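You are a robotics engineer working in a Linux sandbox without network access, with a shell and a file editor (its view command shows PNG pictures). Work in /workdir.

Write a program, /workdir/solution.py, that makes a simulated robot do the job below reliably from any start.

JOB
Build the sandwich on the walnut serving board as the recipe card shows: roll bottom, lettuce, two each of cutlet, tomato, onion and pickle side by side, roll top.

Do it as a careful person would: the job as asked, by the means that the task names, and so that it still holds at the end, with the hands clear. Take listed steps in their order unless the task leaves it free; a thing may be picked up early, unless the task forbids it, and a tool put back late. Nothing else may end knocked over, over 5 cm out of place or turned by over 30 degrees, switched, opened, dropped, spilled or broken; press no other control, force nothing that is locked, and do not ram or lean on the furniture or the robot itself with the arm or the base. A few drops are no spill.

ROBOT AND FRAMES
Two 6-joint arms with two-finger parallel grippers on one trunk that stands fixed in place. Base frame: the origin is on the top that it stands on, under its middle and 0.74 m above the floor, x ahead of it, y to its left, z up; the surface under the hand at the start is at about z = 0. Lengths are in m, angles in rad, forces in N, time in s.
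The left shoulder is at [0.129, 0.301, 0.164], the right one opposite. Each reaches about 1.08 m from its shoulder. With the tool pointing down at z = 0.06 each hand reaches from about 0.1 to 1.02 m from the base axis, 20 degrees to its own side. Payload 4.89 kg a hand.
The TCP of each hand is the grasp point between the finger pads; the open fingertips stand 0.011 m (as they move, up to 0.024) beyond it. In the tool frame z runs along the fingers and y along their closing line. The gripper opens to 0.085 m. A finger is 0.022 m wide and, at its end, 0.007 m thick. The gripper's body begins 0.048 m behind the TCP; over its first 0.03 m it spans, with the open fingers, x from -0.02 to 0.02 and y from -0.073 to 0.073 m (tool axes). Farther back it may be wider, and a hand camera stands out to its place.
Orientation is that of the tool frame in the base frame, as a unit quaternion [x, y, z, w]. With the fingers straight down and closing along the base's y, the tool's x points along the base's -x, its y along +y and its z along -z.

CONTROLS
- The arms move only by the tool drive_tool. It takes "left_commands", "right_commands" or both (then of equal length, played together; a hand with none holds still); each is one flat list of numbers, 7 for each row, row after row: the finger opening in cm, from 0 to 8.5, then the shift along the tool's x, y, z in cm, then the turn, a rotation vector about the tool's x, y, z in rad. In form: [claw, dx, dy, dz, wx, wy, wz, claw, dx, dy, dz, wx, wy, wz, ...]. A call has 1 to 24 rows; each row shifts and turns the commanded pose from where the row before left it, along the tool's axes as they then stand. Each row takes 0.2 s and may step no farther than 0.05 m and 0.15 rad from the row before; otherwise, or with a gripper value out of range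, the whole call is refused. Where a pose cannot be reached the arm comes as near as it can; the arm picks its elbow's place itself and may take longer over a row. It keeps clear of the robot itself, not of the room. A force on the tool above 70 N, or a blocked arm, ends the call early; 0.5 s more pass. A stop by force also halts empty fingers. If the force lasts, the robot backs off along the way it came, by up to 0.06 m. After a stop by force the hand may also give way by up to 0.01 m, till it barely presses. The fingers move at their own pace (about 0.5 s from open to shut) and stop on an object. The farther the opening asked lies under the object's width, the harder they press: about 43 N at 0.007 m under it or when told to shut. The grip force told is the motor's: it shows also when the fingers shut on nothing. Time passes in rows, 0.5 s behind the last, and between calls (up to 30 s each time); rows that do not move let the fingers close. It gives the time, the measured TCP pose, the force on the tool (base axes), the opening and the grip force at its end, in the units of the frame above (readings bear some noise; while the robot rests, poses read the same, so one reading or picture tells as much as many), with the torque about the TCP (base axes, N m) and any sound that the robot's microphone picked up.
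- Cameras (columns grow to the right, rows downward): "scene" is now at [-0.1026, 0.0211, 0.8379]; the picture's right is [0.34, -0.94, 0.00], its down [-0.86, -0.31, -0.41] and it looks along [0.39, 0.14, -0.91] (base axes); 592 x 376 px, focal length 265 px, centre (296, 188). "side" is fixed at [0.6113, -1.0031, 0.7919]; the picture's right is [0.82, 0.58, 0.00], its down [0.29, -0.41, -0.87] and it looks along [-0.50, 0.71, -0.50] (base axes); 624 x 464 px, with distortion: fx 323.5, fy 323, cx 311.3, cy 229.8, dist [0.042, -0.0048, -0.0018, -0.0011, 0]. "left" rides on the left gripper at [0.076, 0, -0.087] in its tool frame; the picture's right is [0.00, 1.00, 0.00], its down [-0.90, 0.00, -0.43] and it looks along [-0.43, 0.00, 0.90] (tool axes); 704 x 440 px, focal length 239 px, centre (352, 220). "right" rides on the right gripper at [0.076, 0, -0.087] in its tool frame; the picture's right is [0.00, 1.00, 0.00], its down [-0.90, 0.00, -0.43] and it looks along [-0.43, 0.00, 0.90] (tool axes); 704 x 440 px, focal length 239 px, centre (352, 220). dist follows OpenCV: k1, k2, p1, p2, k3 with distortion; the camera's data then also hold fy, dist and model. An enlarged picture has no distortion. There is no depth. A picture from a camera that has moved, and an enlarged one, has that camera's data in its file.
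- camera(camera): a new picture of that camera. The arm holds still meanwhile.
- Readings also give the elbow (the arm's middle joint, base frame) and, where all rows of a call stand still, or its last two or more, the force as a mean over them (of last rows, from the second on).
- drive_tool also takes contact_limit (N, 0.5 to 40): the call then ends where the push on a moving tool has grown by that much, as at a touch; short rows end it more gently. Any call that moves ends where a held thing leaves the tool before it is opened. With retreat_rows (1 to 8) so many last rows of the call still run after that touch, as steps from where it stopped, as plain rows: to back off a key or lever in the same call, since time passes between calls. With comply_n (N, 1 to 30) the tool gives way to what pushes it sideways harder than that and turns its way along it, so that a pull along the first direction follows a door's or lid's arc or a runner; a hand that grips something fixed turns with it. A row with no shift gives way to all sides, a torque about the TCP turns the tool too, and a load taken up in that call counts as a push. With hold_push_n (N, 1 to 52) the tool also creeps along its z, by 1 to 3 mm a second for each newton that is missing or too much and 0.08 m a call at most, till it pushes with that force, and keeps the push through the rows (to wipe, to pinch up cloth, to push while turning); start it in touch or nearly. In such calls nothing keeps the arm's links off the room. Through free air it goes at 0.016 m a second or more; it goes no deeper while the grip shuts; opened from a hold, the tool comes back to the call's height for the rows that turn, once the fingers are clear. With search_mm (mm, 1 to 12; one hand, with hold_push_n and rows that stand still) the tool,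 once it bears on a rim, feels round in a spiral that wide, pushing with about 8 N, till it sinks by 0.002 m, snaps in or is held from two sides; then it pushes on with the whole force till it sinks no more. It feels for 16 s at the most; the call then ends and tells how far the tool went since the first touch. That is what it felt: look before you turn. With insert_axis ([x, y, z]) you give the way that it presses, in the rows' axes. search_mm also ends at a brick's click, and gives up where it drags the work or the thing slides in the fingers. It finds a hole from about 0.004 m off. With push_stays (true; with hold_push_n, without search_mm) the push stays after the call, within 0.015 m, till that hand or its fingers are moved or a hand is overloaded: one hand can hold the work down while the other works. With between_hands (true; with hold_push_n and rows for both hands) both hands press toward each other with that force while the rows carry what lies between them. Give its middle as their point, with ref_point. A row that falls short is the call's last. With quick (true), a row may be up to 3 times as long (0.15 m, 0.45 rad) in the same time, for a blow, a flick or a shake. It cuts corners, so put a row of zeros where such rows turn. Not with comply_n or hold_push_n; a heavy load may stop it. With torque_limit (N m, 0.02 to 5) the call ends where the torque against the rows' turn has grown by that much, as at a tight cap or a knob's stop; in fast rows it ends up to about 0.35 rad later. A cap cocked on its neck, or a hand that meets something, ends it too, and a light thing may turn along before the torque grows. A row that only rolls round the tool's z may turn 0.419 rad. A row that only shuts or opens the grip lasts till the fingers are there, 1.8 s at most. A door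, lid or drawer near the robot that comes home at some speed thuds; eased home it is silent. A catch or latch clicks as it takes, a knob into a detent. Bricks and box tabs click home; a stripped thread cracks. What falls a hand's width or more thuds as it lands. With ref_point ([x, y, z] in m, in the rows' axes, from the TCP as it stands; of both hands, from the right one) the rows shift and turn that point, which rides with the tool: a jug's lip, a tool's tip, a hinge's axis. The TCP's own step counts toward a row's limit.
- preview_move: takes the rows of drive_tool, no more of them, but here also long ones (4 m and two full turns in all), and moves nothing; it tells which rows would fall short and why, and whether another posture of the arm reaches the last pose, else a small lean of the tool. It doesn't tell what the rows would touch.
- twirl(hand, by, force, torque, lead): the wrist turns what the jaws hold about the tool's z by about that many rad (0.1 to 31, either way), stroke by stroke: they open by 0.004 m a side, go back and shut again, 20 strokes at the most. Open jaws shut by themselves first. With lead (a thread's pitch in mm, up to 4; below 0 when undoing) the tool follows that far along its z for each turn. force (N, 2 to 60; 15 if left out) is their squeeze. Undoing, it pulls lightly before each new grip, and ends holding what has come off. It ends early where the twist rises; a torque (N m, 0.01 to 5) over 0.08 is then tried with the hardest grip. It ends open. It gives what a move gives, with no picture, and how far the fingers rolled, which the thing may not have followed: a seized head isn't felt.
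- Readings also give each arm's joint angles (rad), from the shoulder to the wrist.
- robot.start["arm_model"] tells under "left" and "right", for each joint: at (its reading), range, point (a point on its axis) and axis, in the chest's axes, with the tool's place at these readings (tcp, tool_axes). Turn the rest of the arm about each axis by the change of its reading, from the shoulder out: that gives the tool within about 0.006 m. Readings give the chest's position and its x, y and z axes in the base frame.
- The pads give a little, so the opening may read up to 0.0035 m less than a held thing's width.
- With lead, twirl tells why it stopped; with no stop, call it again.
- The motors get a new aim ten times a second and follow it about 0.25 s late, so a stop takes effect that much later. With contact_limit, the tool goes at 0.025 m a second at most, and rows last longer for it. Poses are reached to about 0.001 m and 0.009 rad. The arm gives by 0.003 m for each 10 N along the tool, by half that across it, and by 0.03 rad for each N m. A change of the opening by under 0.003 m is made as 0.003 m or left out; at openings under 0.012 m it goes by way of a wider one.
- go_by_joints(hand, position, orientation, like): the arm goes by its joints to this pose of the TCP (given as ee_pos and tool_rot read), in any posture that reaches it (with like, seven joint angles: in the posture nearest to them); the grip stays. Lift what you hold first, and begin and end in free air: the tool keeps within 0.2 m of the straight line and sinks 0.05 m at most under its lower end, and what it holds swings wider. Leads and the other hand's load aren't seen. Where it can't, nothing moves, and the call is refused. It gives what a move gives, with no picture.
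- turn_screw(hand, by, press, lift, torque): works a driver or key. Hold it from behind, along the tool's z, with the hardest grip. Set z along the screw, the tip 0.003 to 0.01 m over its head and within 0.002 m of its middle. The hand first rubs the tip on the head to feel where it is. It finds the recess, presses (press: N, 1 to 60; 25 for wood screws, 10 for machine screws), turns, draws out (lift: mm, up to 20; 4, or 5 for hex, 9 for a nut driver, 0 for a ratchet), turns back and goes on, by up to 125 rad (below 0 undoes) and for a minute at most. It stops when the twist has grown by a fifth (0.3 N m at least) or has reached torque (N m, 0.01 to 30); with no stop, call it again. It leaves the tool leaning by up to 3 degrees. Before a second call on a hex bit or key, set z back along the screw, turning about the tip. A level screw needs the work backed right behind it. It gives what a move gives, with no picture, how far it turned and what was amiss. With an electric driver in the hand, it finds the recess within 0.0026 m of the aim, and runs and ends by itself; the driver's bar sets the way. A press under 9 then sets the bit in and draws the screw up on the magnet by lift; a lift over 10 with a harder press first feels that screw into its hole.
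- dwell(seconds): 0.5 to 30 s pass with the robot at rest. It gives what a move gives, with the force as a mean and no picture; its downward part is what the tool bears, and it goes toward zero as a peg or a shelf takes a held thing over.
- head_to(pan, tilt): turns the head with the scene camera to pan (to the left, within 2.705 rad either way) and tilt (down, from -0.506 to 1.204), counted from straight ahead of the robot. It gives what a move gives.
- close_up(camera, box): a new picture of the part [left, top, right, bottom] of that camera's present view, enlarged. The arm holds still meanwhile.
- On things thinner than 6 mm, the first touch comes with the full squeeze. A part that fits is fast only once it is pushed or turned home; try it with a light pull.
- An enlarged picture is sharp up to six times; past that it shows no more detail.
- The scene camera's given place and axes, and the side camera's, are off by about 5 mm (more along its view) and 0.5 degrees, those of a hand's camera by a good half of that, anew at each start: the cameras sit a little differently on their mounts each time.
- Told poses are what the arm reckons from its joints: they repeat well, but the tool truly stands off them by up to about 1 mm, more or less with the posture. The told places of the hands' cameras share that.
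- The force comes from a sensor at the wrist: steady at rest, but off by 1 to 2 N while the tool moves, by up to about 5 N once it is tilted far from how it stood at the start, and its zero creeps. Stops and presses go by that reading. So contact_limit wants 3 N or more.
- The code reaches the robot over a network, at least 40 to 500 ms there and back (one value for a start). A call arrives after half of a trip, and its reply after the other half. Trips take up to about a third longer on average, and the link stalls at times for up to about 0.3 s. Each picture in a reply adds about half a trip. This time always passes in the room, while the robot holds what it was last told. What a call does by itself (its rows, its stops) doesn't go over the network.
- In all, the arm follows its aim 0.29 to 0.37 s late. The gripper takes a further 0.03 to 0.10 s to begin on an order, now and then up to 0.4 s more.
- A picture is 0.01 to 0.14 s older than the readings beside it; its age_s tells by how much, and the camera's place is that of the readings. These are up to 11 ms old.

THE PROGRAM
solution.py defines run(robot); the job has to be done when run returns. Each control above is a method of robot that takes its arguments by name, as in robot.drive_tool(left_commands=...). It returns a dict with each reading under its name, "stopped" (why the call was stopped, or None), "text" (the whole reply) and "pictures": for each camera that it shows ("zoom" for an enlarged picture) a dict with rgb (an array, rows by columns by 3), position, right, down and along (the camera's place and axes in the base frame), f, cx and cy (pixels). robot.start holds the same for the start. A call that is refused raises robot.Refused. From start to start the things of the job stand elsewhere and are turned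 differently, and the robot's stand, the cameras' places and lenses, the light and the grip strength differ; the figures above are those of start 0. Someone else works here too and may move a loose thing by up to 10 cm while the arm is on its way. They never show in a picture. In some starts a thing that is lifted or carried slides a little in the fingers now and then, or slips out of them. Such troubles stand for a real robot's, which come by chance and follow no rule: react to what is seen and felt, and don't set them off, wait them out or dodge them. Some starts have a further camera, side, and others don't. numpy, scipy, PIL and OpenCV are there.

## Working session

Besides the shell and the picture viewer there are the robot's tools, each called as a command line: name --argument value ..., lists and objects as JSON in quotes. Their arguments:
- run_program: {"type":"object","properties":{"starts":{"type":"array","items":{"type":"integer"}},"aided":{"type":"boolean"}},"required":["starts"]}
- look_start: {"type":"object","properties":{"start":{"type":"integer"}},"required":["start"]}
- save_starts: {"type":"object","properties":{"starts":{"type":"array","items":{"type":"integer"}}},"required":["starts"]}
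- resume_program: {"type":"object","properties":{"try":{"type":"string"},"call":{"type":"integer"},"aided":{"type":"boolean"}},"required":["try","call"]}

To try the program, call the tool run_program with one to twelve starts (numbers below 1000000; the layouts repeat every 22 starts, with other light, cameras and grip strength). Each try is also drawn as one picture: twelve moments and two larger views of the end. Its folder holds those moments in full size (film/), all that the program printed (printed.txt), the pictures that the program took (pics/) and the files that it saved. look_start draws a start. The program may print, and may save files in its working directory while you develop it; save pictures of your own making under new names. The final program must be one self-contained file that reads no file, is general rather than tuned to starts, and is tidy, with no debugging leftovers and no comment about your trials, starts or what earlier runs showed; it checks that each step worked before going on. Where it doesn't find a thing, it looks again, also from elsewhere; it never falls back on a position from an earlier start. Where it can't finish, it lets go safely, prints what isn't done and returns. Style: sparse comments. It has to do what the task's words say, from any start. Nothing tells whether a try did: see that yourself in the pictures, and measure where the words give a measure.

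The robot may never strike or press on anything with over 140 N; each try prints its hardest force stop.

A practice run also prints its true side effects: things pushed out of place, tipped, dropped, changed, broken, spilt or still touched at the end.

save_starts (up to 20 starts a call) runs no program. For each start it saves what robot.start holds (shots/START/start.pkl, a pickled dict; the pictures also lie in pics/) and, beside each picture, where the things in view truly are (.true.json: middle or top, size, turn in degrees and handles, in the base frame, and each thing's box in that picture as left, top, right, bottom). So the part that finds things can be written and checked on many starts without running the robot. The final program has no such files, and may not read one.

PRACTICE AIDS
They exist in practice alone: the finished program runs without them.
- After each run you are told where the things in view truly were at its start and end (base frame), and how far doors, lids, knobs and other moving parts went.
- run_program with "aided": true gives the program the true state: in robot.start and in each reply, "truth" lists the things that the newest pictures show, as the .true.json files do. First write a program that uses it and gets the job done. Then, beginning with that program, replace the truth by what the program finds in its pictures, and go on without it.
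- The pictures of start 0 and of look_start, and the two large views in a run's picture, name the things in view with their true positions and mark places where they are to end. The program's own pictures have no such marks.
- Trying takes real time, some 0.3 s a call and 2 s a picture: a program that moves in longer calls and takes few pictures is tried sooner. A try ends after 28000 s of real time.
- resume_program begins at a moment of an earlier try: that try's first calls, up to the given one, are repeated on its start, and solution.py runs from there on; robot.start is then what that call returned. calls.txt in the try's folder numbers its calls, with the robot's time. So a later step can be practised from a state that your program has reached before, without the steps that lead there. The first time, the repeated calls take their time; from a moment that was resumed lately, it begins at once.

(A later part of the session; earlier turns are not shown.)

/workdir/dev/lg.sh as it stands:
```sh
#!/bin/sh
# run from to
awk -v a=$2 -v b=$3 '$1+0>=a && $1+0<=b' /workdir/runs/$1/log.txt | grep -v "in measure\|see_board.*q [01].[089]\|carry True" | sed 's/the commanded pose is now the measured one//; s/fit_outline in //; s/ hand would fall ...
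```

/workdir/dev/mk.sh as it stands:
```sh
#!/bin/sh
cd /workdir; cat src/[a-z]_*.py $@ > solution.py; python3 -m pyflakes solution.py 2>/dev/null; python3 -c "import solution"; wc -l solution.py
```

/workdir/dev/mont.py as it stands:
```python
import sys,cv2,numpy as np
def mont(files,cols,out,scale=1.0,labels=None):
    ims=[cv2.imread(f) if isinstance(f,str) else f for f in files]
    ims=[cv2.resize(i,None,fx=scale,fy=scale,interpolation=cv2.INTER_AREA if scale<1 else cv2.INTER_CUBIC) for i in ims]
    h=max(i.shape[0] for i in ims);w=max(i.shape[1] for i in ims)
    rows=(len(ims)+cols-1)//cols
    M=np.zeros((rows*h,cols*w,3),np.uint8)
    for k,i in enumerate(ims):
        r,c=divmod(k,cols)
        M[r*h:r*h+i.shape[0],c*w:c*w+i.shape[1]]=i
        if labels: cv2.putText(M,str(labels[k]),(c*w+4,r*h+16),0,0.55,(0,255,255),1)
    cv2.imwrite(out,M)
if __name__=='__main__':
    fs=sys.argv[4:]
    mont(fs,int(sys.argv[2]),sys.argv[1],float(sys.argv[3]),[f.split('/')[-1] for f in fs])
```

```bash
cd /workdir; dev/mk.sh dev/harness.py; rm -f log.txt
```

```text
1363 solution.py
```

run_program --starts '[15,19,108,47,26,34,16,18,21,50,61,36]' --aided true

```text
start 15: the program ran to its end; ended at 476 s after 255 calls; force stops 0; side effects: hero cutlet0 broken; picture: runs/020_start15/film.png
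truly, at the start (base frame, m): roll bottom middle [0.415, 0.493, 0.01], turned 164.0 degrees; lettuce leaf middle [0.481, -0.178, 0.019], its own corners [[0.447, -0.121, 0.017], [0.458, -0.237, 0.018], [0.513, -0.232, 0.018], [0.504, -0.117, 0.017]], 100% lying open; fried cutlet middle [0.255, 0.232, 0.021], turned 82.0 degrees; fried cutlet middle [0.485, 0.178, 0.008], turned 179.0 degrees; tomato slice middle [0.248, -0.153, 0.011], turned -90.0 degrees; tomato slice middle [0.336, 0.113, 0.005], turned -77.0 degrees; red onion slice middle [0.148, 0.036, 0.005], turned 23.0 degrees; red onion slice middle [0.338, -0.175, 0.011], turned -173.0 degrees; pickle chip middle [0.121, -0.277, 0.005], turned 179.0 degrees; pickle chip middle [0.52, -0.347, 0.005], turned 147.0 degrees; roll top middle [0.26, 0.387, 0.013], turned 1.0 degrees; walnut serving board middle [0.356, -0.019, 0.008], turned 6.0 degrees; upturned relish dish middle [0.481, -0.178, 0.01], turned -85.0 degrees; recipe card middle [0.644, 0.092, 0.133], turned -85.0 degrees; small draining rack middle [0.285, 0.263, 0.007], turned -97.0 degrees; white prep mat middle [0.29, -0.225, 0.003], turned -90.0 degrees
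truly, at the end (base frame, m): roll bottom middle [0.36, -0.017, 0.026], turned -173.0 degrees; lettuce leaf middle [0.362, -0.017, 0.037], its own corners [[0.308, -0.055, 0.038], [0.423, -0.034, 0.037], [0.413, 0.019, 0.038], [0.299, 0.001, 0.037]], 100% lying open; fried cutlet middle [0.177, 0.224, 0.008], turned 89.0 degrees; fried cutlet middle [0.403, -0.013, 0.045], turned -81.0 degrees; tomato slice middle [0.248, -0.153, 0.011], turned -90.0 degrees; tomato slice middle [0.336, 0.113, 0.005], turned -77.0 degrees; red onion slice middle [0.148, 0.036, 0.005], turned 23.0 degrees; red onion slice middle [0.338, -0.175, 0.011], turned -173.0 degrees; pickle chip middle [0.121, -0.277, 0.005], turned 179.0 degrees; pickle chip middle [0.52, -0.347, 0.005], turned 147.0 degrees; roll top middle [0.26, 0.387, 0.013], turned 1.0 degrees; walnut serving board middle [0.356, -0.019, 0.008], turned 6.0 degrees
174 Trying again: the cutlet slipped from the fingers.
242 Trying again: the fingers didn't get hold of the cutlet.
274 Trying again: a finger met something beside the cutlet.
391 Trying again: a finger met something beside the cutlet.
455 Trying again: a finger met something beside the cutlet.
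467 Stopped: the cutlet couldn't be laid.
476 Not done: cutlet, tomato slice, onion slice, pickle chip, roll top.

start 19: the program ran to its end; ended at 647 s after 385 calls; force stops 0; side effects: none; picture: runs/020_start19/film.png
truly, at the start (base frame, m): roll bottom middle [0.173, 0.681, 0.01], turned -126.0 degrees; lettuce leaf middle [0.402, -0.11, 0.019], its own corners [[0.383, -0.047, 0.017], [0.367, -0.162, 0.018], [0.421, -0.17, 0.018], [0.439, -0.056, 0.017]], 100% lying open; fried cutlet middle [0.211, 0.353, 0.021], turned 5.0 degrees; fried cutlet middle [0.369, 0.437, 0.021], turned 91.0 degrees; tomato slice middle [0.024, 0.096, 0.005], turned 117.0 degrees; tomato slice middle [0.253, 0.015, 0.011], turned -76.0 degrees; red onion slice middle [0.171, -0.141, 0.011], turned 107.0 degrees; red onion slice middle [0.196, -0.26, 0.005], turned -174.0 degrees; pickle chip middle [0.348, -0.263, 0.005], turned 121.0 degrees; pickle chip middle [0.262, -0.126, 0.011], turned 40.0 degrees; roll top middle [0.219, 0.514, 0.013], turned -1.0 degrees; walnut serving board middle [0.265, 0.199, 0.008], turned 105.0 degrees; recipe card middle [0.537, 0.291, 0.133], turned -88.0 degrees; white prep mat middle [0.24, -0.075, 0.003], turned -90.0 degrees; small draining rack middle [0.29, 0.405, 0.007], turned -90.0 degrees
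truly, at the end (base frame, m): roll bottom middle [0.265, 0.198, 0.026], turned -75.0 degrees; lettuce leaf middle [0.266, 0.196, 0.037], its own corners [[0.221, 0.244, 0.038], [0.256, 0.134, 0.037], [0.309, 0.15, 0.038], [0.275, 0.261, 0.037]], 100% lying open; fried cutlet middle [0.255, 0.239, 0.045], turned 17.0 degrees; fried cutlet middle [0.277, 0.155, 0.045], turned 16.0 degrees; pickle chip middle [0.255, 0.241, 0.076], turned -139.0 degrees; roll top middle [0.263, 0.206, 0.091]; walnut serving board middle [0.265, 0.199, 0.008], turned 105.0 degrees; basil pizza slice middle [0.21, -0.915, 0.01], turned 4.0 degrees; pepperoni pizza slice middle [0.06, -0.915, 0.01], turned -4.0 degrees
310 Trying again: the tomato slice is no longer where it was.
646 The sandwich is built.

start 108: the program ran to its end; ended at 594 s after 335 calls; force stops 0; side effects: none; picture: runs/020_start108/film.png
truly, at the start (base frame, m): roll bottom middle [0.478, 0.448, 0.01], turned 172.0 degrees; lettuce leaf middle [0.501, -0.287, 0.019], its own corners [[0.454, -0.242, 0.017], [0.495, -0.35, 0.018], [0.546, -0.331, 0.018], [0.507, -0.222, 0.017]], 100% lying open; fried cutlet middle [0.206, 0.145, 0.017], turned -102.0 degrees; fried cutlet middle [0.409, 0.182, 0.02], turned -80.0 degrees; tomato slice middle [0.245, -0.283, 0.011], turned 57.0 degrees; tomato slice middle [0.465, -0.005, 0.005], turned 175.0 degrees; red onion slice middle [0.198, -0.035, 0.005], turned -173.0 degrees; red onion slice middle [0.368, -0.465, 0.005], turned 64.0 degrees; pickle chip middle [0.089, -0.233, 0.005], turned -47.0 degrees; pickle chip middle [0.216, -0.386, 0.011], turned 135.0 degrees; roll top middle [0.302, 0.315, 0.013], turned -4.0 degrees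; walnut serving board middle [0.35, 0.0, 0.008], turned -90.0 degrees; recipe card middle [0.627, 0.032, 0.133], turned -96.0 degrees; small draining rack middle [0.301, 0.207, 0.007], turned -83.0 degrees
truly, at the end (base frame, m): roll bottom middle [0.349, -0.001, 0.026], turned 90.0 degrees; lettuce leaf middle [0.347, -0.001, 0.037], its own corners [[0.318, 0.058, 0.038], [0.321, -0.058, 0.037], [0.375, -0.057, 0.038], [0.375, 0.059, 0.037]], 100% lying open; fried cutlet middle [0.349, 0.043, 0.045], turned -179.0 degrees; fried cutlet middle [0.348, -0.043, 0.045], turned -178.0 degrees; tomato slice middle [0.348, 0.044, 0.058], turned 124.0 degrees; tomato slice middle [0.348, -0.043, 0.058], turned 130.0 degrees; red onion slice middle [0.351, 0.044, 0.067], turned 177.0 degrees; roll top middle [0.35, -0.001, 0.091]; walnut serving board middle [0.35, 0.0, 0.008], turned -90.0 degrees
594 The sandwich is built.

start 47: the program ran to its end; ended at 685 s after 389 calls; force stops 0; side effects: none; picture: runs/020_start47/film.png
truly, at the start (base frame, m): roll bottom middle [0.432, 0.463, 0.01], turned 178.0 degrees; lettuce leaf middle [0.513, -0.223, 0.019], its own corners [[0.464, -0.18, 0.017], [0.51, -0.286, 0.018], [0.56, -0.265, 0.018], [0.516, -0.158, 0.017]], 100% lying open; fried cutlet middle [0.21, 0.204, 0.02], turned -48.0 degrees; fried cutlet middle [0.436, 0.17, 0.008], turned -44.0 degrees; tomato slice middle [0.337, -0.407, 0.005], turned 53.0 degrees; tomato slice middle [0.253, -0.138, 0.011], turned 175.0 degrees; red onion slice middle [0.18, 0.029, 0.005], turned -83.0 degrees; red onion slice middle [0.19, -0.422, 0.005], turned -143.0 degrees; pickle chip middle [0.148, -0.213, 0.005], turned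 -178.0 degrees; pickle chip middle [0.176, -0.062, 0.005], turned 94.0 degrees; roll top middle [0.22, 0.353, 0.013], turned 7.0 degrees; walnut serving board middle [0.344, 0.04, 0.008], turned -84.0 degrees; recipe card middle [0.644, 0.122, 0.133], turned -95.0 degrees; small draining rack middle [0.311, 0.242, 0.007], turned -84.0 degrees; white prep mat middle [0.29, -0.221, 0.003], turned -91.0 degrees
truly, at the end (base frame, m): roll bottom middle [0.345, 0.038, 0.026], turned 96.0 degrees; lettuce leaf middle [0.343, 0.037, 0.037], its own corners [[0.307, 0.091, 0.038], [0.324, -0.023, 0.037], [0.378, -0.016, 0.038], [0.363, 0.099, 0.037]], 100% lying open; fried cutlet middle [0.348, -0.006, 0.045], turned 5.0 degrees; fried cutlet middle [0.339, 0.083, 0.045], turned 10.0 degrees; roll top middle [0.344, 0.041, 0.091]; walnut serving board middle [0.344, 0.04, 0.008], turned -84.0 degrees
685 The sandwich is built.

start 26: the program ran to its end; ended at 573 s after 337 calls; force stops 0; side effects: none; picture: runs/020_start26/film.png
truly, at the start (base frame, m): roll bottom middle [0.41, 0.412, 0.01], turned 156.0 degrees; lettuce leaf middle [0.442, -0.26, 0.019], its own corners [[0.416, -0.2, 0.017], [0.413, -0.316, 0.018], [0.467, -0.318, 0.018], [0.472, -0.202, 0.017]], 100% lying open; fried cutlet middle [0.122, 0.145, 0.015], turned 88.0 degrees; fried cutlet middle [0.355, 0.142, 0.02], turned 92.0 degrees; tomato slice middle [0.245, -0.374, 0.011], turned -83.0 degrees; tomato slice middle [0.31, -0.302, 0.011], turned 88.0 degrees; red onion slice middle [0.266, -0.544, 0.005], turned -103.0 degrees; red onion slice middle [0.179, -0.119, 0.005], turned 180.0 degrees; pickle chip middle [0.176, -0.362, 0.011], turned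 -124.0 degrees; pickle chip middle [0.369, -0.402, 0.005], turned 125.0 degrees; roll top middle [0.336, 0.286, 0.013], turned 175.0 degrees; walnut serving board middle [0.375, -0.031, 0.008], turned -93.0 degrees; recipe card middle [0.647, 0.015, 0.133], turned -91.0 degrees; small draining rack middle [0.249, 0.158, 0.007], turned -93.0 degrees
truly, at the end (base frame, m): roll bottom middle [0.375, -0.032, 0.026], turned 87.0 degrees; lettuce leaf middle [0.374, -0.029, 0.037], its own corners [[0.346, 0.03, 0.038], [0.346, -0.086, 0.037], [0.401, -0.087, 0.038], [0.403, 0.029, 0.037]], 100% lying open; fried cutlet middle [0.376, 0.014, 0.045], turned -3.0 degrees; fried cutlet middle [0.372, -0.076, 0.045], turned -3.0 degrees; tomato slice middle [0.376, 0.013, 0.058], turned -18.0 degrees; tomato slice middle [0.373, -0.076, 0.058], turned 174.0 degrees; red onion slice middle [0.376, 0.014, 0.067], turned 29.0 degrees; pickle chip middle [0.376, 0.015, 0.076], turned -59.0 degrees; pickle chip middle [0.371, -0.078, 0.076], turned -148.0 degrees; roll top middle [0.374, -0.031, 0.091]; walnut serving board middle [0.375, -0.031, 0.008], turned -93.0 degrees; fork cup middle [0.17, 1.025, 0.043], turned -90.0 degrees
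572 The sandwich is built.

start 34: the program ran to its end; ended at 574 s after 389 calls; force stops 0; side effects: none; picture: runs/020_start34/film.png
truly, at the start (base frame, m): roll bottom middle [0.271, 0.46, 0.01], turned 24.0 degrees; lettuce leaf middle [0.475, -0.206, 0.019], its own corners [[0.476, -0.141, 0.017], [0.425, -0.245, 0.018], [0.474, -0.269, 0.018], [0.526, -0.166, 0.017]], 100% lying open; fried cutlet middle [0.213, 0.201, 0.019], turned -38.0 degrees; fried cutlet middle [0.463, 0.156, 0.008], turned 12.0 degrees; tomato slice middle [0.231, -0.185, 0.011], turned 138.0 degrees; tomato slice middle [0.061, -0.246, 0.005], turned -50.0 degrees; red onion slice middle [0.212, -0.025, 0.005], turned 138.0 degrees; red onion slice middle [0.467, -0.368, 0.005], turned 164.0 degrees; pickle chip middle [0.368, -0.231, 0.011], turned 103.0 degrees; pickle chip middle [0.307, -0.231, 0.011], turned 154.0 degrees; roll top middle [0.268, 0.344, 0.013], turned 4.0 degrees; walnut serving board middle [0.35, 0.05, 0.008], turned -90.0 degrees; recipe card middle [0.64, 0.159, 0.133], turned -85.0 degrees; small draining rack middle [0.304, 0.242, 0.007], turned -95.0 degrees; white prep mat middle [0.313, -0.229, 0.003], turned -92.0 degrees
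truly, at the end (base frame, m): roll bottom middle [0.348, 0.054, 0.026], turned -90.0 degrees; lettuce leaf middle [0.345, 0.057, 0.037], its own corners [[0.314, 0.115, 0.038], [0.319, -0.001, 0.037], [0.374, 0.0, 0.038], [0.371, 0.116, 0.037]], 100% lying open; fried cutlet middle [0.345, 0.01, 0.045], turned -1.0 degrees; fried cutlet middle [0.346, 0.098, 0.045], turned 1.0 degrees; tomato slice middle [0.345, 0.099, 0.058], turned -130.0 degrees; roll top middle [0.346, 0.056, 0.091]; walnut serving board middle [0.35, 0.05, 0.008], turned -90.0 degrees
158 Trying again: the cutlet slipped from the fingers.
391 Trying again: the onion slice is no longer where it was.
574 The sandwich is built.

start 16: the program ran to its end; ended at 458 s after 320 calls; force stops 0; side effects: none; picture: runs/020_start16/film.png
truly, at the start (base frame, m): roll bottom middle [0.254, 0.424, 0.01], turned 144.0 degrees; lettuce leaf middle [0.44, -0.277, 0.019], its own corners [[0.405, -0.222, 0.017], [0.42, -0.337, 0.018], [0.474, -0.33, 0.018], [0.461, -0.215, 0.017]], 100% lying open; fried cutlet middle [0.252, 0.151, 0.021], turned 50.0 degrees; fried cutlet middle [0.453, 0.13, 0.015], turned 129.0 degrees; tomato slice middle [0.142, -0.138, 0.005], turned 118.0 degrees; tomato slice middle [0.207, -0.021, 0.005], turned -172.0 degrees; red onion slice middle [0.383, -0.513, 0.005], turned 94.0 degrees; red onion slice middle [0.478, -0.111, 0.005], turned 128.0 degrees; pickle chip middle [0.26, -0.238, 0.011], turned 171.0 degrees; roll top middle [0.333, 0.294, 0.013], turned 3.0 degrees; walnut serving board middle [0.328, -0.069, 0.008], turned -91.0 degrees; recipe card middle [0.639, -0.053, 0.133], turned -86.0 degrees; small draining rack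 middle [0.332, 0.158, 0.007], turned -99.0 degrees; white prep mat middle [0.29, -0.325, 0.003], turned -90.0 degrees
truly, at the end (base frame, m): roll bottom middle [0.329, -0.065, 0.026], turned 88.0 degrees; lettuce leaf middle [0.327, -0.065, 0.037], its own corners [[0.298, -0.006, 0.038], [0.3, -0.122, 0.037], [0.354, -0.122, 0.038], [0.355, -0.006, 0.037]], 100% lying open; fried cutlet middle [0.331, -0.02, 0.045], turned -1.0 degrees; fried cutlet middle [0.327, -0.107, 0.045], turned 0.0 degrees; tomato slice middle [0.326, -0.107, 0.058], turned -176.0 degrees; tomato slice middle [0.33, -0.018, 0.058], turned -128.0 degrees; red onion slice middle [0.329, -0.017, 0.067], turned -166.0 degrees; roll top middle [0.33, -0.062, 0.091]; walnut serving board middle [0.328, -0.069, 0.008], turned -91.0 degrees; fork cup middle [0.17, 1.025, 0.043], turned -90.0 degrees
458 The sandwich is built.

start 18: the program ran to its end; ended at 487 s after 354 calls; force stops 0; side effects: none; picture: runs/020_start18/film.png
truly, at the start (base frame, m): roll bottom middle [0.287, 0.348, 0.01], turned 25.0 degrees; lettuce leaf middle [0.449, -0.333, 0.019], its own corners [[0.433, -0.27, 0.017], [0.411, -0.383, 0.018], [0.465, -0.394, 0.018], [0.488, -0.281, 0.017]], 100% lying open; fried cutlet middle [0.215, 0.074, 0.021], turned 5.0 degrees; fried cutlet middle [0.407, 0.124, 0.016], turned -92.0 degrees; tomato slice middle [0.07, -0.181, 0.005], turned -108.0 degrees; tomato slice middle [0.224, -0.06, 0.005], turned 111.0 degrees; red onion slice middle [0.435, -0.473, 0.005], turned -54.0 degrees; red onion slice middle [0.345, -0.306, 0.011], turned 82.0 degrees; pickle chip middle [0.211, -0.552, 0.005], turned -142.0 degrees; pickle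 chip middle [0.247, -0.16, 0.005], turned 119.0 degrees; roll top middle [0.304, 0.21, 0.013], turned 175.0 degrees; walnut serving board middle [0.367, -0.111, 0.008], turned -97.0 degrees; recipe card middle [0.64, -0.058, 0.133], turned -93.0 degrees; white prep mat middle [0.29, -0.375, 0.003], turned -90.0 degrees; small draining rack middle [0.29, 0.087, 0.007], turned -85.0 degrees
truly, at the end (base frame, m): roll bottom middle [0.368, -0.109, 0.026], turned -97.0 degrees; lettuce leaf middle [0.368, -0.106, 0.037], its own corners [[0.346, -0.044, 0.038], [0.335, -0.16, 0.037], [0.39, -0.165, 0.038], [0.402, -0.05, 0.037]], 100% lying open; fried cutlet middle [0.372, -0.066, 0.045], turned -7.0 degrees; fried cutlet middle [0.362, -0.153, 0.045], turned -6.0 degrees; tomato slice middle [0.362, -0.153, 0.058], turned -139.0 degrees; tomato slice middle [0.372, -0.065, 0.058], turned 149.0 degrees; red onion slice middle [0.362, -0.153, 0.067], turned 52.0 degrees; red onion slice middle [0.372, -0.065, 0.067], turned 119.0 degrees; pickle chip middle [0.372, -0.063, 0.076], turned 166.0 degrees; pickle chip middle [0.361, -0.157, 0.076], turned 157.0 degrees; roll top middle [0.367, -0.109, 0.091]; walnut serving board middle [0.367, -0.111, 0.008], turned -97.0 degrees; fork cup middle [0.17, 0.975, 0.043], turned -90.0 degrees
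252 Trying again: the tomato slice slipped from the fingers.
487 The sandwich is built.

start 21: the program ran to its end; ended at 587 s after 361 calls; force stops 0; side effects: none; picture: runs/020_start21/film.png
truly, at the start (base frame, m): roll bottom middle [0.362, 0.545, 0.01], turned 126.0 degrees; lettuce leaf middle [0.464, -0.29, 0.019], its own corners [[0.447, -0.227, 0.017], [0.426, -0.341, 0.018], [0.479, -0.352, 0.018], [0.503, -0.238, 0.017]], 100% lying open; fried cutlet middle [0.241, 0.212, 0.021], turned -145.0 degrees; fried cutlet middle [0.438, 0.218, 0.021], turned 160.0 degrees; tomato slice middle [0.112, -0.018, 0.005], turned 15.0 degrees; tomato slice middle [0.075, -0.245, 0.005], turned 162.0 degrees; red onion slice middle [0.388, -0.439, 0.005], turned 74.0 degrees; red onion slice middle [0.472, -0.026, 0.005], turned -2.0 degrees; pickle chip middle [0.233, -0.208, 0.011], turned -66.0 degrees; pickle chip middle [0.345, -0.17, 0.011], turned -23.0 degrees; roll top middle [0.287, 0.333, 0.013], turned 12.0 degrees; walnut serving board middle [0.333, 0.005, 0.008], turned -80.0 degrees; recipe card middle [0.647, -0.005, 0.133], turned -86.0 degrees; small draining rack middle [0.34, 0.205, 0.007], turned -90.0 degrees; white prep mat middle [0.29, -0.275, 0.003], turned -90.0 degrees
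truly, at the end (base frame, m): roll bottom middle [0.334, 0.004, 0.026], turned 100.0 degrees; lettuce leaf middle [0.331, 0.006, 0.037], its own corners [[0.292, 0.059, 0.038], [0.316, -0.055, 0.037], [0.37, -0.044, 0.038], [0.347, 0.07, 0.037]], 100% lying open; fried cutlet middle [0.323, 0.05, 0.045], turned -174.0 degrees; fried cutlet middle [0.34, -0.038, 0.045], turned -167.0 degrees; tomato slice middle [0.325, 0.049, 0.058], turned -20.0 degrees; tomato slice middle [0.341, -0.039, 0.058], turned 174.0 degrees; red onion slice middle [0.341, -0.038, 0.067], turned 35.0 degrees; red onion slice middle [0.324, 0.05, 0.067], turned 54.0 degrees; pickle chip middle [0.324, 0.049, 0.076], turned 15.0 degrees; pickle chip middle [0.341, -0.039, 0.076], turned 11.0 degrees; roll top middle [0.333, 0.008, 0.091]; walnut serving board middle [0.333, 0.005, 0.008], turned -80.0 degrees
57 Trying again: the roll bottom is no longer where it was.
483 Trying again: the pickle chip slipped from the fingers.
587 The sandwich is built.

start 50: the program ran to its end; ended at 540 s after 338 calls; force stops 0; side effects: none; picture: runs/020_start50/film.png
truly, at the start (base frame, m): roll bottom middle [0.307, 0.42, 0.01], turned 31.0 degrees; lettuce leaf middle [0.508, -0.226, 0.019], its own corners [[0.477, -0.168, 0.017], [0.483, -0.284, 0.018], [0.538, -0.281, 0.018], [0.533, -0.165, 0.017]], 100% lying open; fried cutlet middle [0.154, 0.162, 0.021], turned -103.0 degrees; fried cutlet middle [0.321, 0.1, 0.016], turned 49.0 degrees; tomato slice middle [0.204, -0.274, 0.009], turned -166.0 degrees; tomato slice middle [0.311, -0.271, 0.011], turned 35.0 degrees; red onion slice middle [0.066, -0.245, 0.005], turned 77.0 degrees; pickle chip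 middle [0.331, -0.492, 0.005], turned -63.0 degrees; pickle chip middle [0.276, -0.412, 0.011], turned 151.0 degrees; roll top middle [0.422, 0.232, 0.013], turned 26.0 degrees; walnut serving board middle [0.278, -0.098, 0.008], turned 8.0 degrees; recipe card middle [0.651, -0.144, 0.133], turned -89.0 degrees; white prep mat middle [0.3, -0.318, 0.003], turned -90.0 degrees; small draining rack middle [0.209, 0.155, 0.007], turned -97.0 degrees
truly, at the end (base frame, m): roll bottom middle [0.278, -0.098, 0.026], turned 8.0 degrees; lettuce leaf middle [0.282, -0.098, 0.037], its own corners [[0.336, -0.061, 0.038], [0.221, -0.08, 0.037], [0.229, -0.134, 0.037], [0.344, -0.117, 0.037]], 100% lying open; fried cutlet middle [0.234, -0.106, 0.045], turned -80.0 degrees; fried cutlet middle [0.323, -0.092, 0.045], turned 99.0 degrees; tomato slice middle [0.324, -0.093, 0.058], turned 42.0 degrees; roll top middle [0.279, -0.099, 0.091]; walnut serving board middle [0.278, -0.098, 0.008], turned 8.0 degrees; fork cup middle [0.17, 1.025, 0.043], turned -90.0 degrees
284 Trying again: the tomato slice is no longer where it was.
540 The sandwich is built.

start 61: the program ran to its end; ended at 629 s after 361 calls; force stops 0; side effects: none; picture: runs/020_start61/film.png
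truly, at the start (base frame, m): roll bottom middle [0.366, 0.605, 0.01], turned 123.0 degrees; lettuce leaf middle [0.447, -0.106, 0.019], its own corners [[0.448, -0.041, 0.017], [0.397, -0.145, 0.018], [0.446, -0.17, 0.018], [0.499, -0.066, 0.017]], 100% lying open; fried cutlet middle [0.175, 0.264, 0.008], turned 155.0 degrees; fried cutlet middle [0.42, 0.317, 0.021], turned 153.0 degrees; tomato slice middle [0.279, -0.187, 0.011], turned 129.0 degrees; tomato slice middle [0.333, -0.053, 0.011], turned -40.0 degrees; red onion slice middle [0.105, 0.091, 0.005], turned -118.0 degrees; red onion slice middle [0.372, -0.316, 0.005], turned 4.0 degrees; pickle chip middle [0.153, -0.109, 0.005], turned -89.0 degrees; pickle chip middle [0.374, -0.217, 0.011], turned -177.0 degrees; roll top middle [0.337, 0.446, 0.013], turned -180.0 degrees; walnut serving board middle [0.341, 0.117, 0.008], turned 153.0 degrees; recipe card middle [0.631, 0.257, 0.133], turned -100.0 degrees; white prep mat middle [0.29, -0.125, 0.003], turned -90.0 degrees; small draining rack middle [0.356, 0.35, 0.007], turned -94.0 degrees
truly, at the end (base frame, m): roll bottom middle [0.343, 0.117, 0.026], turned -27.0 degrees; lettuce leaf middle [0.344, 0.117, 0.037], its own corners [[0.279, 0.115, 0.038], [0.386, 0.069, 0.037], [0.407, 0.12, 0.038], [0.302, 0.167, 0.037]], 100% lying open; fried cutlet middle [0.302, 0.138, 0.045], turned -118.0 degrees; fried cutlet middle [0.382, 0.098, 0.045], turned 65.0 degrees; roll top middle [0.341, 0.118, 0.091]; walnut serving board middle [0.341, 0.117, 0.008], turned 153.0 degrees; pepperoni pizza slice middle [0.11, -0.965, 0.01], turned -4.0 degrees; basil pizza slice middle [0.26, -0.965, 0.01], turned 4.0 degrees
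180 Trying again: the cutlet slipped from the fingers.
628 The sandwich is built.

start 36: the program ran to its end; ended at 378 s after 247 calls; force stops 0; side effects: none; picture: runs/020_start36/film.png
truly, at the start (base frame, m): roll bottom middle [0.326, 0.43, 0.01], turned -8.0 degrees; lettuce leaf middle [0.465, -0.304, 0.019], its own corners [[0.447, -0.241, 0.017], [0.428, -0.355, 0.018], [0.481, -0.364, 0.018], [0.503, -0.251, 0.017]], 100% lying open; fried cutlet middle [0.21, 0.124, 0.017], turned 133.0 degrees; fried cutlet middle [0.409, 0.146, 0.021], turned -151.0 degrees; tomato slice middle [0.126, -0.169, 0.005], turned -94.0 degrees; tomato slice middle [0.24, -0.064, 0.005], turned -175.0 degrees; red onion slice middle [0.198, -0.326, 0.009], turned 169.0 degrees; red onion slice middle [0.434, -0.491, 0.005], turned 122.0 degrees; pickle chip middle [0.332, -0.339, 0.011], turned 154.0 degrees; pickle chip middle [0.486, -0.165, 0.005], turned 103.0 degrees; roll top middle [0.354, 0.273, 0.013], turned 5.0 degrees; walnut serving board middle [0.35, -0.05, 0.008], turned -90.0 degrees; recipe card middle [0.633, -0.038, 0.133], turned -94.0 degrees; white prep mat middle [0.29, -0.325, 0.003], turned -90.0 degrees
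truly, at the end (base frame, m): roll bottom middle [0.349, -0.051, 0.026]; lettuce leaf middle [0.415, -0.294, 0.017], its own corners [[0.393, -0.236, 0.003], [0.384, -0.35, 0.014], [0.438, -0.353, 0.02], [0.446, -0.237, 0.023]], 100% lying open; fried cutlet middle [0.21, 0.124, 0.017], turned 133.0 degrees; fried cutlet middle [0.409, 0.146, 0.021], turned -151.0 degrees; tomato slice middle [0.126, -0.169, 0.005], turned -94.0 degrees; tomato slice middle [0.24, -0.064, 0.005], turned -175.0 degrees; red onion slice middle [0.198, -0.326, 0.009], turned 169.0 degrees; red onion slice middle [0.434, -0.491, 0.005], turned 122.0 degrees; pickle chip middle [0.332, -0.339, 0.011], turned 154.0 degrees; pickle chip middle [0.486, -0.165, 0.005], turned 103.0 degrees; roll top middle [0.354, 0.273, 0.013], turned 5.0 degrees; walnut serving board middle [0.35, -0.05, 0.008], turned -90.0 degrees; fork cup middle [0.17, 1.025, 0.043], turned -90.0 degrees
114 Trying again: the lettuce leaf slipped from the fingers.
151 Trying again: the lettuce leaf slipped from the fingers.
187 Trying again: the lettuce leaf slipped from the fingers.
221 Trying again: the lettuce leaf slipped from the fingers.
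261 Trying again: the lettuce leaf slipped from the fingers.
296 Trying again: the lettuce leaf slipped from the fingers.
327 Trying again: the lettuce leaf slipped from the fingers.
363 Trying again: the lettuce leaf slipped from the fingers.
371 Stopped: the lettuce leaf couldn't be laid.
378 Not done: lettuce leaf, cutlet, tomato slice, onion slice, pickle chip, roll top.
```

```bash
cd /workdir; dev/lg.sh 020_start15 118 480 190 | grep -v "preview"
```

```text
 122.7    set_opening 0.0590 -> 0.0592 force 0.10 fz 0.1
 124.9 place call 60 
 137.2    feel_down touch None off [-0.5 -0.1  0.2]
 138.7    set_opening 0.0850 -> 0.0853 force 0.10 fz -0.5
 140.7 check_layer call 67 lettuce leaf 
 147.1    check_layer [21, 22] lettuce leaf [362. -17.  38.] yaw 10 tilt 5.7 q 1.00 | err [0.  0.4 1.1]
 147.1    check_layer empty [] misses [4.5]
 147.1 find call 72 cutlet
 154.5    measure in inspect [26, 24] cutlet [254. 233.  21.] yaw 171 tilt 0.0 q 1.00 | err [-1.1  1.2  0.1] dyaw -1.0 true tilt 0
 154.5 pick call 79   
 161.2    approach left open 0.071 cost 0.01 tool tilt 0 twist 0.09 at [0.2539 0.2332 0.0364]
 161.2    pick [27] cutlet [254. 233.  21.] yaw 171 tilt 0.0 q 1.00 | err [-1.5  0.8  0.1] dyaw -1.2 true tilt 0
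 168.1    feel_down touch None off [-1.3  0.3  0.1]
 169.6    set_opening 0.0514 -> 0.0524 force 3.30 fz 0.4
 171.4 place call 86 
 173.6   STOP call 88 stopped in row 4 (left hand): the held thing left the tool; 
 173.6 PRINT Trying again: the cutlet slipped from the fingers.
 173.6 let_go call 89
 175.7    set_opening 0.0614 -> 0.0612 force 0.30 fz 0.1
 177.8 check_layer call 91 cutlet 
 183.8    check_layer [29, 30] cutlet [311. -22.  37.] yaw 6 tilt 6.4 q 0.21 | err [  50.7 -233.1   21. ] dyaw 22.4 true tilt 23
 183.8    check_layer [29, 30] cutlet [407.  -9.  44.] yaw 8 tilt 3.2 q 0.11 | err [ -78.4 -186.9   36. ] dyaw -81.1 true tilt 0
 183.8    check_layer empty [-0.0445, 0.0445] misses []
 183.8 find call 96 cutlet
 191.6    measure in inspect [34, 32] cutlet [258. 212.  16.] yaw 165 tilt 22.9 q 1.00 | err [-1.8  1.4  0.2] dyaw 1.1 true tilt 23
 191.6 shove call 103   
 197.3    approach left open 0.014 cost 1.04 tool tilt 0 twist 0.05 at [0.3158 0.197  0.0276]
 203.6    feel_down touch None off [0.5 0.1 0.4]
 210.8    set_opening 0.0240 -> 0.0244 force 0.00 fz -0.3
 212.9 find call 111 cutlet
 218.6    measure in inspect [38, 36] cutlet [216. 219.  15.] yaw 175 tilt 17.3 q 1.00 | err [-1.6  0.9  0.6] dyaw -1.6 true tilt 18
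 218.6 pick call 118   
 224.6    approach left open 0.071 cost 0.40 tool tilt 17 twist 0.56 at [0.216  0.2139 0.0306]
 224.6    pick [39] cutlet [216. 218.  14.] yaw 175 tilt 17.3 q 1.00 | err [-1.7  0.4  0.4] dyaw -1.7 true tilt 18
 231.4    feel_down touch None off [-0.8 -0.6  0.4]
 233.4   STOP call 124 stopped in row 1 (left hand): the held thing left the tool; 
 233.4    set_opening 0.0514 -> 0.0516 force 0.30 fz 0.2
 234.8    set_opening 0.0590 -> 0.0588 force 0.00 fz 0.8
 236.3    set_opening 0.0502 -> 0.0508 force 0.00 fz 0.7
 237.8    set_opening 0.0590 -> 0.0588 force 0.30 fz 0.4
 239.2    set_opening 0.0490 -> 0.0488 force 0.10 fz 0.7
 240.7    set_opening 0.0590 -> 0.0588 force 0.10 fz 0.5
 242.2    set_opening 0.0478 -> 0.0476 force 0.00 fz 0.4
 242.2 PRINT Trying again: the fingers didn't get hold of the cutlet.
 242.2 let_go call 130
 243.6    set_opening 0.0578 -> 0.0576 force 0.00 fz 0.2
 245.7 check_layer call 132 cutlet 
 252.1    check_layer [40, 41] cutlet [310. -22.  36.] yaw 7 tilt 6.8 q 0.20 | err [  93.4 -242.    28.1] dyaw 12.6 true tilt 0
 252.1    check_layer [40, 41] cutlet [391. -10.  55.] yaw -7 tilt 7.9 q 0.14 | err [ -94.4 -187.6   46.6] dyaw 83.8 true tilt 0
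 252.1    check_layer empty [-0.0445, 0.0445] misses []
 252.1 find call 137 cutlet
 260.3    measure in inspect [45, 43] cutlet [217. 220.   8.] yaw 172 tilt 0.0 q 0.80 | err [-0.3 -0.1  0. ] dyaw -1.8 true tilt 0
 260.3 pick call 144   
 268.2    approach left open 0.071 cost 2.15 tool tilt 0 twist 0.22 at [0.2167 0.2199 0.0232]
 268.2    pick [46] cutlet [215. 221.   8.] yaw 173 tilt 0.0 q 1.00 | err [-1.9  0.6  0. ] dyaw -0.7 true tilt 0
 274.4   STOP call 149 stopped in row 14 (left hand): the force on the tool changed by as much as was asked; the commanded pose now lies on the row's line, as far along as the tool got
 274.4    feel_down touch 5.3 off [ 0.1 -0.3  5.3]
 274.4 PRINT Trying again: a finger met something beside the cutlet.
 274.4 let_go call 149
 275.8    set_opening 0.0810 -> 0.0812 force 0.00 fz -0.4
 277.9 check_layer call 151 cutlet 
 285.3    check_layer [47, 48] cutlet [311. -22.  35.] yaw 7 tilt 4.2 q 0.17 | err [  93.9 -242.2   27.3] dyaw 12.7 true tilt 0
 285.3    check_layer [47, 48] cutlet [410. -11.  36.] yaw 8 tilt 6.8 q 0.15 | err [ -75.3 -188.9   28.4] dyaw -81.0 true tilt 0
 285.3    check_layer empty [-0.0445, 0.0445] misses []
 285.3 find call 156 cutlet
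 295.2    measure in inspect [50, 52] cutlet [484. 178.   8.] yaw 87 tilt 0.0 q 1.00 | err [-1.3 -0.1  0. ] dyaw -2.2 true tilt 0
 295.2 shove call 163   
 304.1    approach left open 0.014 cost 0.19 tool tilt 0 twist -1.27 at [0.4803 0.1185 0.0276]
 310.4    feel_down touch None off [-0.2  0.3 -0.3]
 317.6    set_opening 0.0240 -> 0.0240 force 0.10 fz -0.7
 319.7 find call 171 cutlet
 328.7    measure in inspect [54, 56] cutlet [484. 219.   8.] yaw 91 tilt 0.0 q 1.00 | err [-1.8  0.3  0. ] dyaw -2.4 true tilt 0
 328.7 pick call 178   
 337.6    approach left open 0.071 cost 0.23 tool tilt 0 twist -1.41 at [0.4842 0.2193 0.0232]
 337.6    pick [57] cutlet [486. 220.   8.] yaw 90 tilt 0.0 q 1.00 | err [-0.4  0.7  0. ] dyaw -2.6 true tilt 0
 344.6    feel_down touch None off [-0.3 -0.2  0.6]
 346.6   STOP call 184 stopped in row 1 (left hand): the held thing left the tool; 
 346.6    set_opening 0.0514 -> 0.0540 force 0.20 fz -0.7
 348.0    set_opening 0.0590 -> 0.0592 force 0.00 fz -0.8
 349.5    set_opening 0.0502 -> 0.0508 force 2.30 fz -0.2
 351.3 place call 187 
 356.2    check_load [58] cutlet [402. -12.  65.] yaw -174 tilt 6.7 q 1.00 | err [-1.7  0.4 -0.4] dyaw -3.0 true tilt 0
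 362.1    feel_down touch None off [-0.4 -0.4  0. ]
 363.5    set_opening 0.0710 -> 0.0716 force 0.10 fz -0.5
 365.6 check_layer call 194 cutlet 
 370.8    check_layer [59, 60] cutlet [311. -22.  36.] yaw 5 tilt 7.5 q 0.16 | err [-92.4  -9.2  -8.8] dyaw -3.9 true tilt 0
 370.8    check_layer [59, 60] cutlet [401. -12.  47.] yaw 8 tilt 9.2 q 0.97 | err [-1.6  1.2  2.3] dyaw -1.2 true tilt 0
 370.8    check_layer empty [-0.0445] misses [0.8]
 370.8 find call 199 cutlet
 378.2    measure in inspect [64, 62] cutlet [215. 221.   8.] yaw 174 tilt 0.0 q 0.87 | err [-2.   0.7  0. ] dyaw -0.2 true tilt 0
 378.2 pick call 206   
 384.8    approach left open 0.071 cost 1.77 tool tilt 0 twist 0.24 at [0.215  0.2207 0.0232]
 384.8    pick [65] cutlet [215. 220.   8.] yaw 173 tilt 0.0 q 1.00 | err [-1.7  0.5  0. ] dyaw -0.7 true tilt 0
 391.0   STOP call 211 stopped in row 15 (left hand): the force on the tool changed by as much as was asked; the commanded pose now lies on the row's line, as far along as the tool got
 391.0    feel_down touch 5.1 off [0.1 0.  5.1]
 391.0 PRINT Trying again: a finger met something beside the cutlet.
 391.0 let_go call 211
 392.5    set_opening 0.0810 -> 0.0816 force 0.10 fz -0.3
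 394.6 check_layer call 213 cutlet 
 400.7    check_layer [66, 67] cutlet [311. -22.  36.] yaw 6 tilt 7.3 q 0.17 | err [-92.4  -9.1  -8.8] dyaw -3.2 true tilt 0
 400.7    check_layer [66, 67] cutlet [402. -12.  47.] yaw 6 tilt 9.4 q 0.99 | err [-1.1  0.7  1.7] dyaw -2.9 true tilt 0
 400.7    check_layer empty [-0.0445] misses [1.5]
 400.7 find call 218 cutlet
 410.8    measure in inspect [71, 69] cutlet [217. 220.   8.] yaw 172 tilt 0.0 q 0.77 | err [-0.3 -0.5  0. ] dyaw -1.6 true tilt 0
 410.8 shove call 225   
 419.2    approach left open 0.014 cost 0.41 tool tilt 0 twist 0.17 at [0.2757 0.2117 0.0276]
 425.4    feel_down touch None off [ 0.8 -0.1 -0.3]
 432.4    set_opening 0.0240 -> 0.0236 force 0.10 fz -0.7
 434.5 find call 233 cutlet
 441.5    measure in inspect [73, 75] cutlet [176. 224.   8.] yaw -3 tilt 0.0 q 0.91 | err [-0.8  0.4  0. ] dyaw -2.2 true tilt 0
 441.5 pick call 240   
 448.4    approach left open 0.071 cost 1.42 tool tilt 8 twist 0.29 at [0.1785 0.2243 0.0246]
 448.4    pick [76] cutlet [175. 224.   8.] yaw -2 tilt 0.0 q 1.00 | err [-2.1  0.5  0. ] dyaw -1.3 true tilt 0
 454.9   STOP call 245 stopped in row 16 (left hand): the force on the tool changed by as much as was asked; the commanded pose now lies on the row's line, as far along as the tool got
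 454.9    feel_down touch 5.2 off [ 0.1 -0.2  5.2]
 454.9 PRINT Trying again: a finger met something beside the cutlet.
 454.9 let_go call 245
 456.4    set_opening 0.0810 -> 0.0812 force 0.10 fz 0.1
 458.4 check_layer call 247 cutlet 
 466.8    check_layer [77, 78] cutlet [312. -22.  37.] yaw 8 tilt 4.1 q 0.16 | err [-91.4  -8.6  -8.4] dyaw -0.7 true tilt 0
 466.8    check_layer [77, 78] cutlet [403. -13.  46.] yaw 8 tilt 12.4 q 0.99 | err [-0.  -0.2  1. ] dyaw -0.7 true tilt 0
 466.8    check_layer empty [-0.0445] misses [1.5]
 466.8 PRINT Stopped: the cutlet couldn't be laid.
 466.8 stand_back call 252
 476.2 PRINT Not done: cutlet, tomato slice, onion slice, pickle chip, roll top.
 476.2 real 524 cpu 40 calls 255
```

```bash
cd /workdir; dev/lg.sh 020_start36 85 200 190 | grep -v "preview"
```

```text
  93.6    measure in inspect [15, 17] lettuce leaf [ 464. -304.   23.] yaw 80 tilt 0.0 q 0.95 | err [-1.1 -0.5  3.8]
  93.6 pick call 55   
  97.8    approach right open 0.085 cost 0.00 tool tilt 0 twist 1.45 at [ 0.4639 -0.3045  0.0321]
  97.8    pick [18] lettuce leaf [ 464. -308.   23.] yaw 80 tilt 0.0 q 0.90 | err [-0.8 -3.9  3.8]
 103.0    feel_down touch None off [ 0.3 -0.4  0.2]
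 108.8    set_opening 0.0590 -> 0.0592 force 0.00 fz 0.2
 110.7 place call 62 
 114.5 PRINT Trying again: the lettuce leaf slipped from the fingers.
 114.5 let_go call 65
 115.8    set_opening 0.0690 -> 0.0693 force 0.20 fz 0.4
 117.5 check_layer call 67 lettuce leaf 
 121.8    check_layer [20, 21] lettuce leaf [348. -51.  37.] yaw 89 tilt 0.0 q 0.00 | err [-108.7  251.8   17.8]
 121.8    check_layer empty [0.0] misses []
 121.8 find call 72 lettuce leaf
 127.7    measure in inspect [25, 23] lettuce leaf [ 457. -305.   20.] yaw 81 tilt 0.0 q 0.96 | err [ 0.2 -2.   1. ]
 127.7 pick call 79   
 134.2    approach right open 0.085 cost 0.00 tool tilt 0 twist -1.68 at [ 0.4572 -0.305   0.0293]
 134.2    pick [26] lettuce leaf [ 460. -301.   20.] yaw 82 tilt 0.0 q 0.96 | err [2.6 2.2 1. ]
 139.4    feel_down touch None off [0.5 0.  0.2]
 145.1    set_opening 0.0590 -> 0.0592 force 0.40 fz 0.9
 147.1 place call 86 
 150.9 PRINT Trying again: the lettuce leaf slipped from the fingers.
 150.9 let_go call 89
 152.2    set_opening 0.0690 -> 0.0693 force 0.10 fz -0.1
 154.0 check_layer call 91 lettuce leaf 
 162.6    check_layer [28, 29] lettuce leaf [349. -52.  37.] yaw 89 tilt 0.0 q 0.00 | err [-102.9  249.3   18.8]
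 162.6    check_layer empty [0.0] misses []
 162.6 find call 97 lettuce leaf
 169.8    measure in inspect [33, 31] lettuce leaf [ 452. -302.   17.] yaw 80 tilt 0.0 q 0.97 | err [ 0.5 -0.6 -1.4]
 169.8 pick call 104   
 174.9    approach right open 0.085 cost 0.00 tool tilt 0 twist 1.44 at [ 0.4525 -0.3016  0.026 ]
 174.9    pick [34] lettuce leaf [ 453. -304.   17.] yaw 79 tilt 0.0 q 0.85 | err [ 1.1 -3.1 -1.4]
 180.0    feel_down touch None off [ 0.3 -0.3  0.7]
 181.1    set_opening 0.0590 -> 0.0592 force 0.20 fz 0.1
 183.1 place call 111 
 186.8 PRINT Trying again: the lettuce leaf slipped from the fingers.
 186.8 let_go call 114
 188.2    set_opening 0.0690 -> 0.0693 force 0.00 fz 0.5
 189.9 check_layer call 116 lettuce leaf 
 195.0    check_layer [36, 37] lettuce leaf [348. -50.  37.] yaw 89 tilt 0.0 q 0.00 | err [-98.3 248.7  18.8]
 195.0    check_layer empty [0.0] misses []
 195.0 find call 121 lettuce leaf
```

```bash
cd /workdir; python3 dev/lib.py 020_start36 15 17 18 19 23 26 27 31 34
```

```text
(no output)
```

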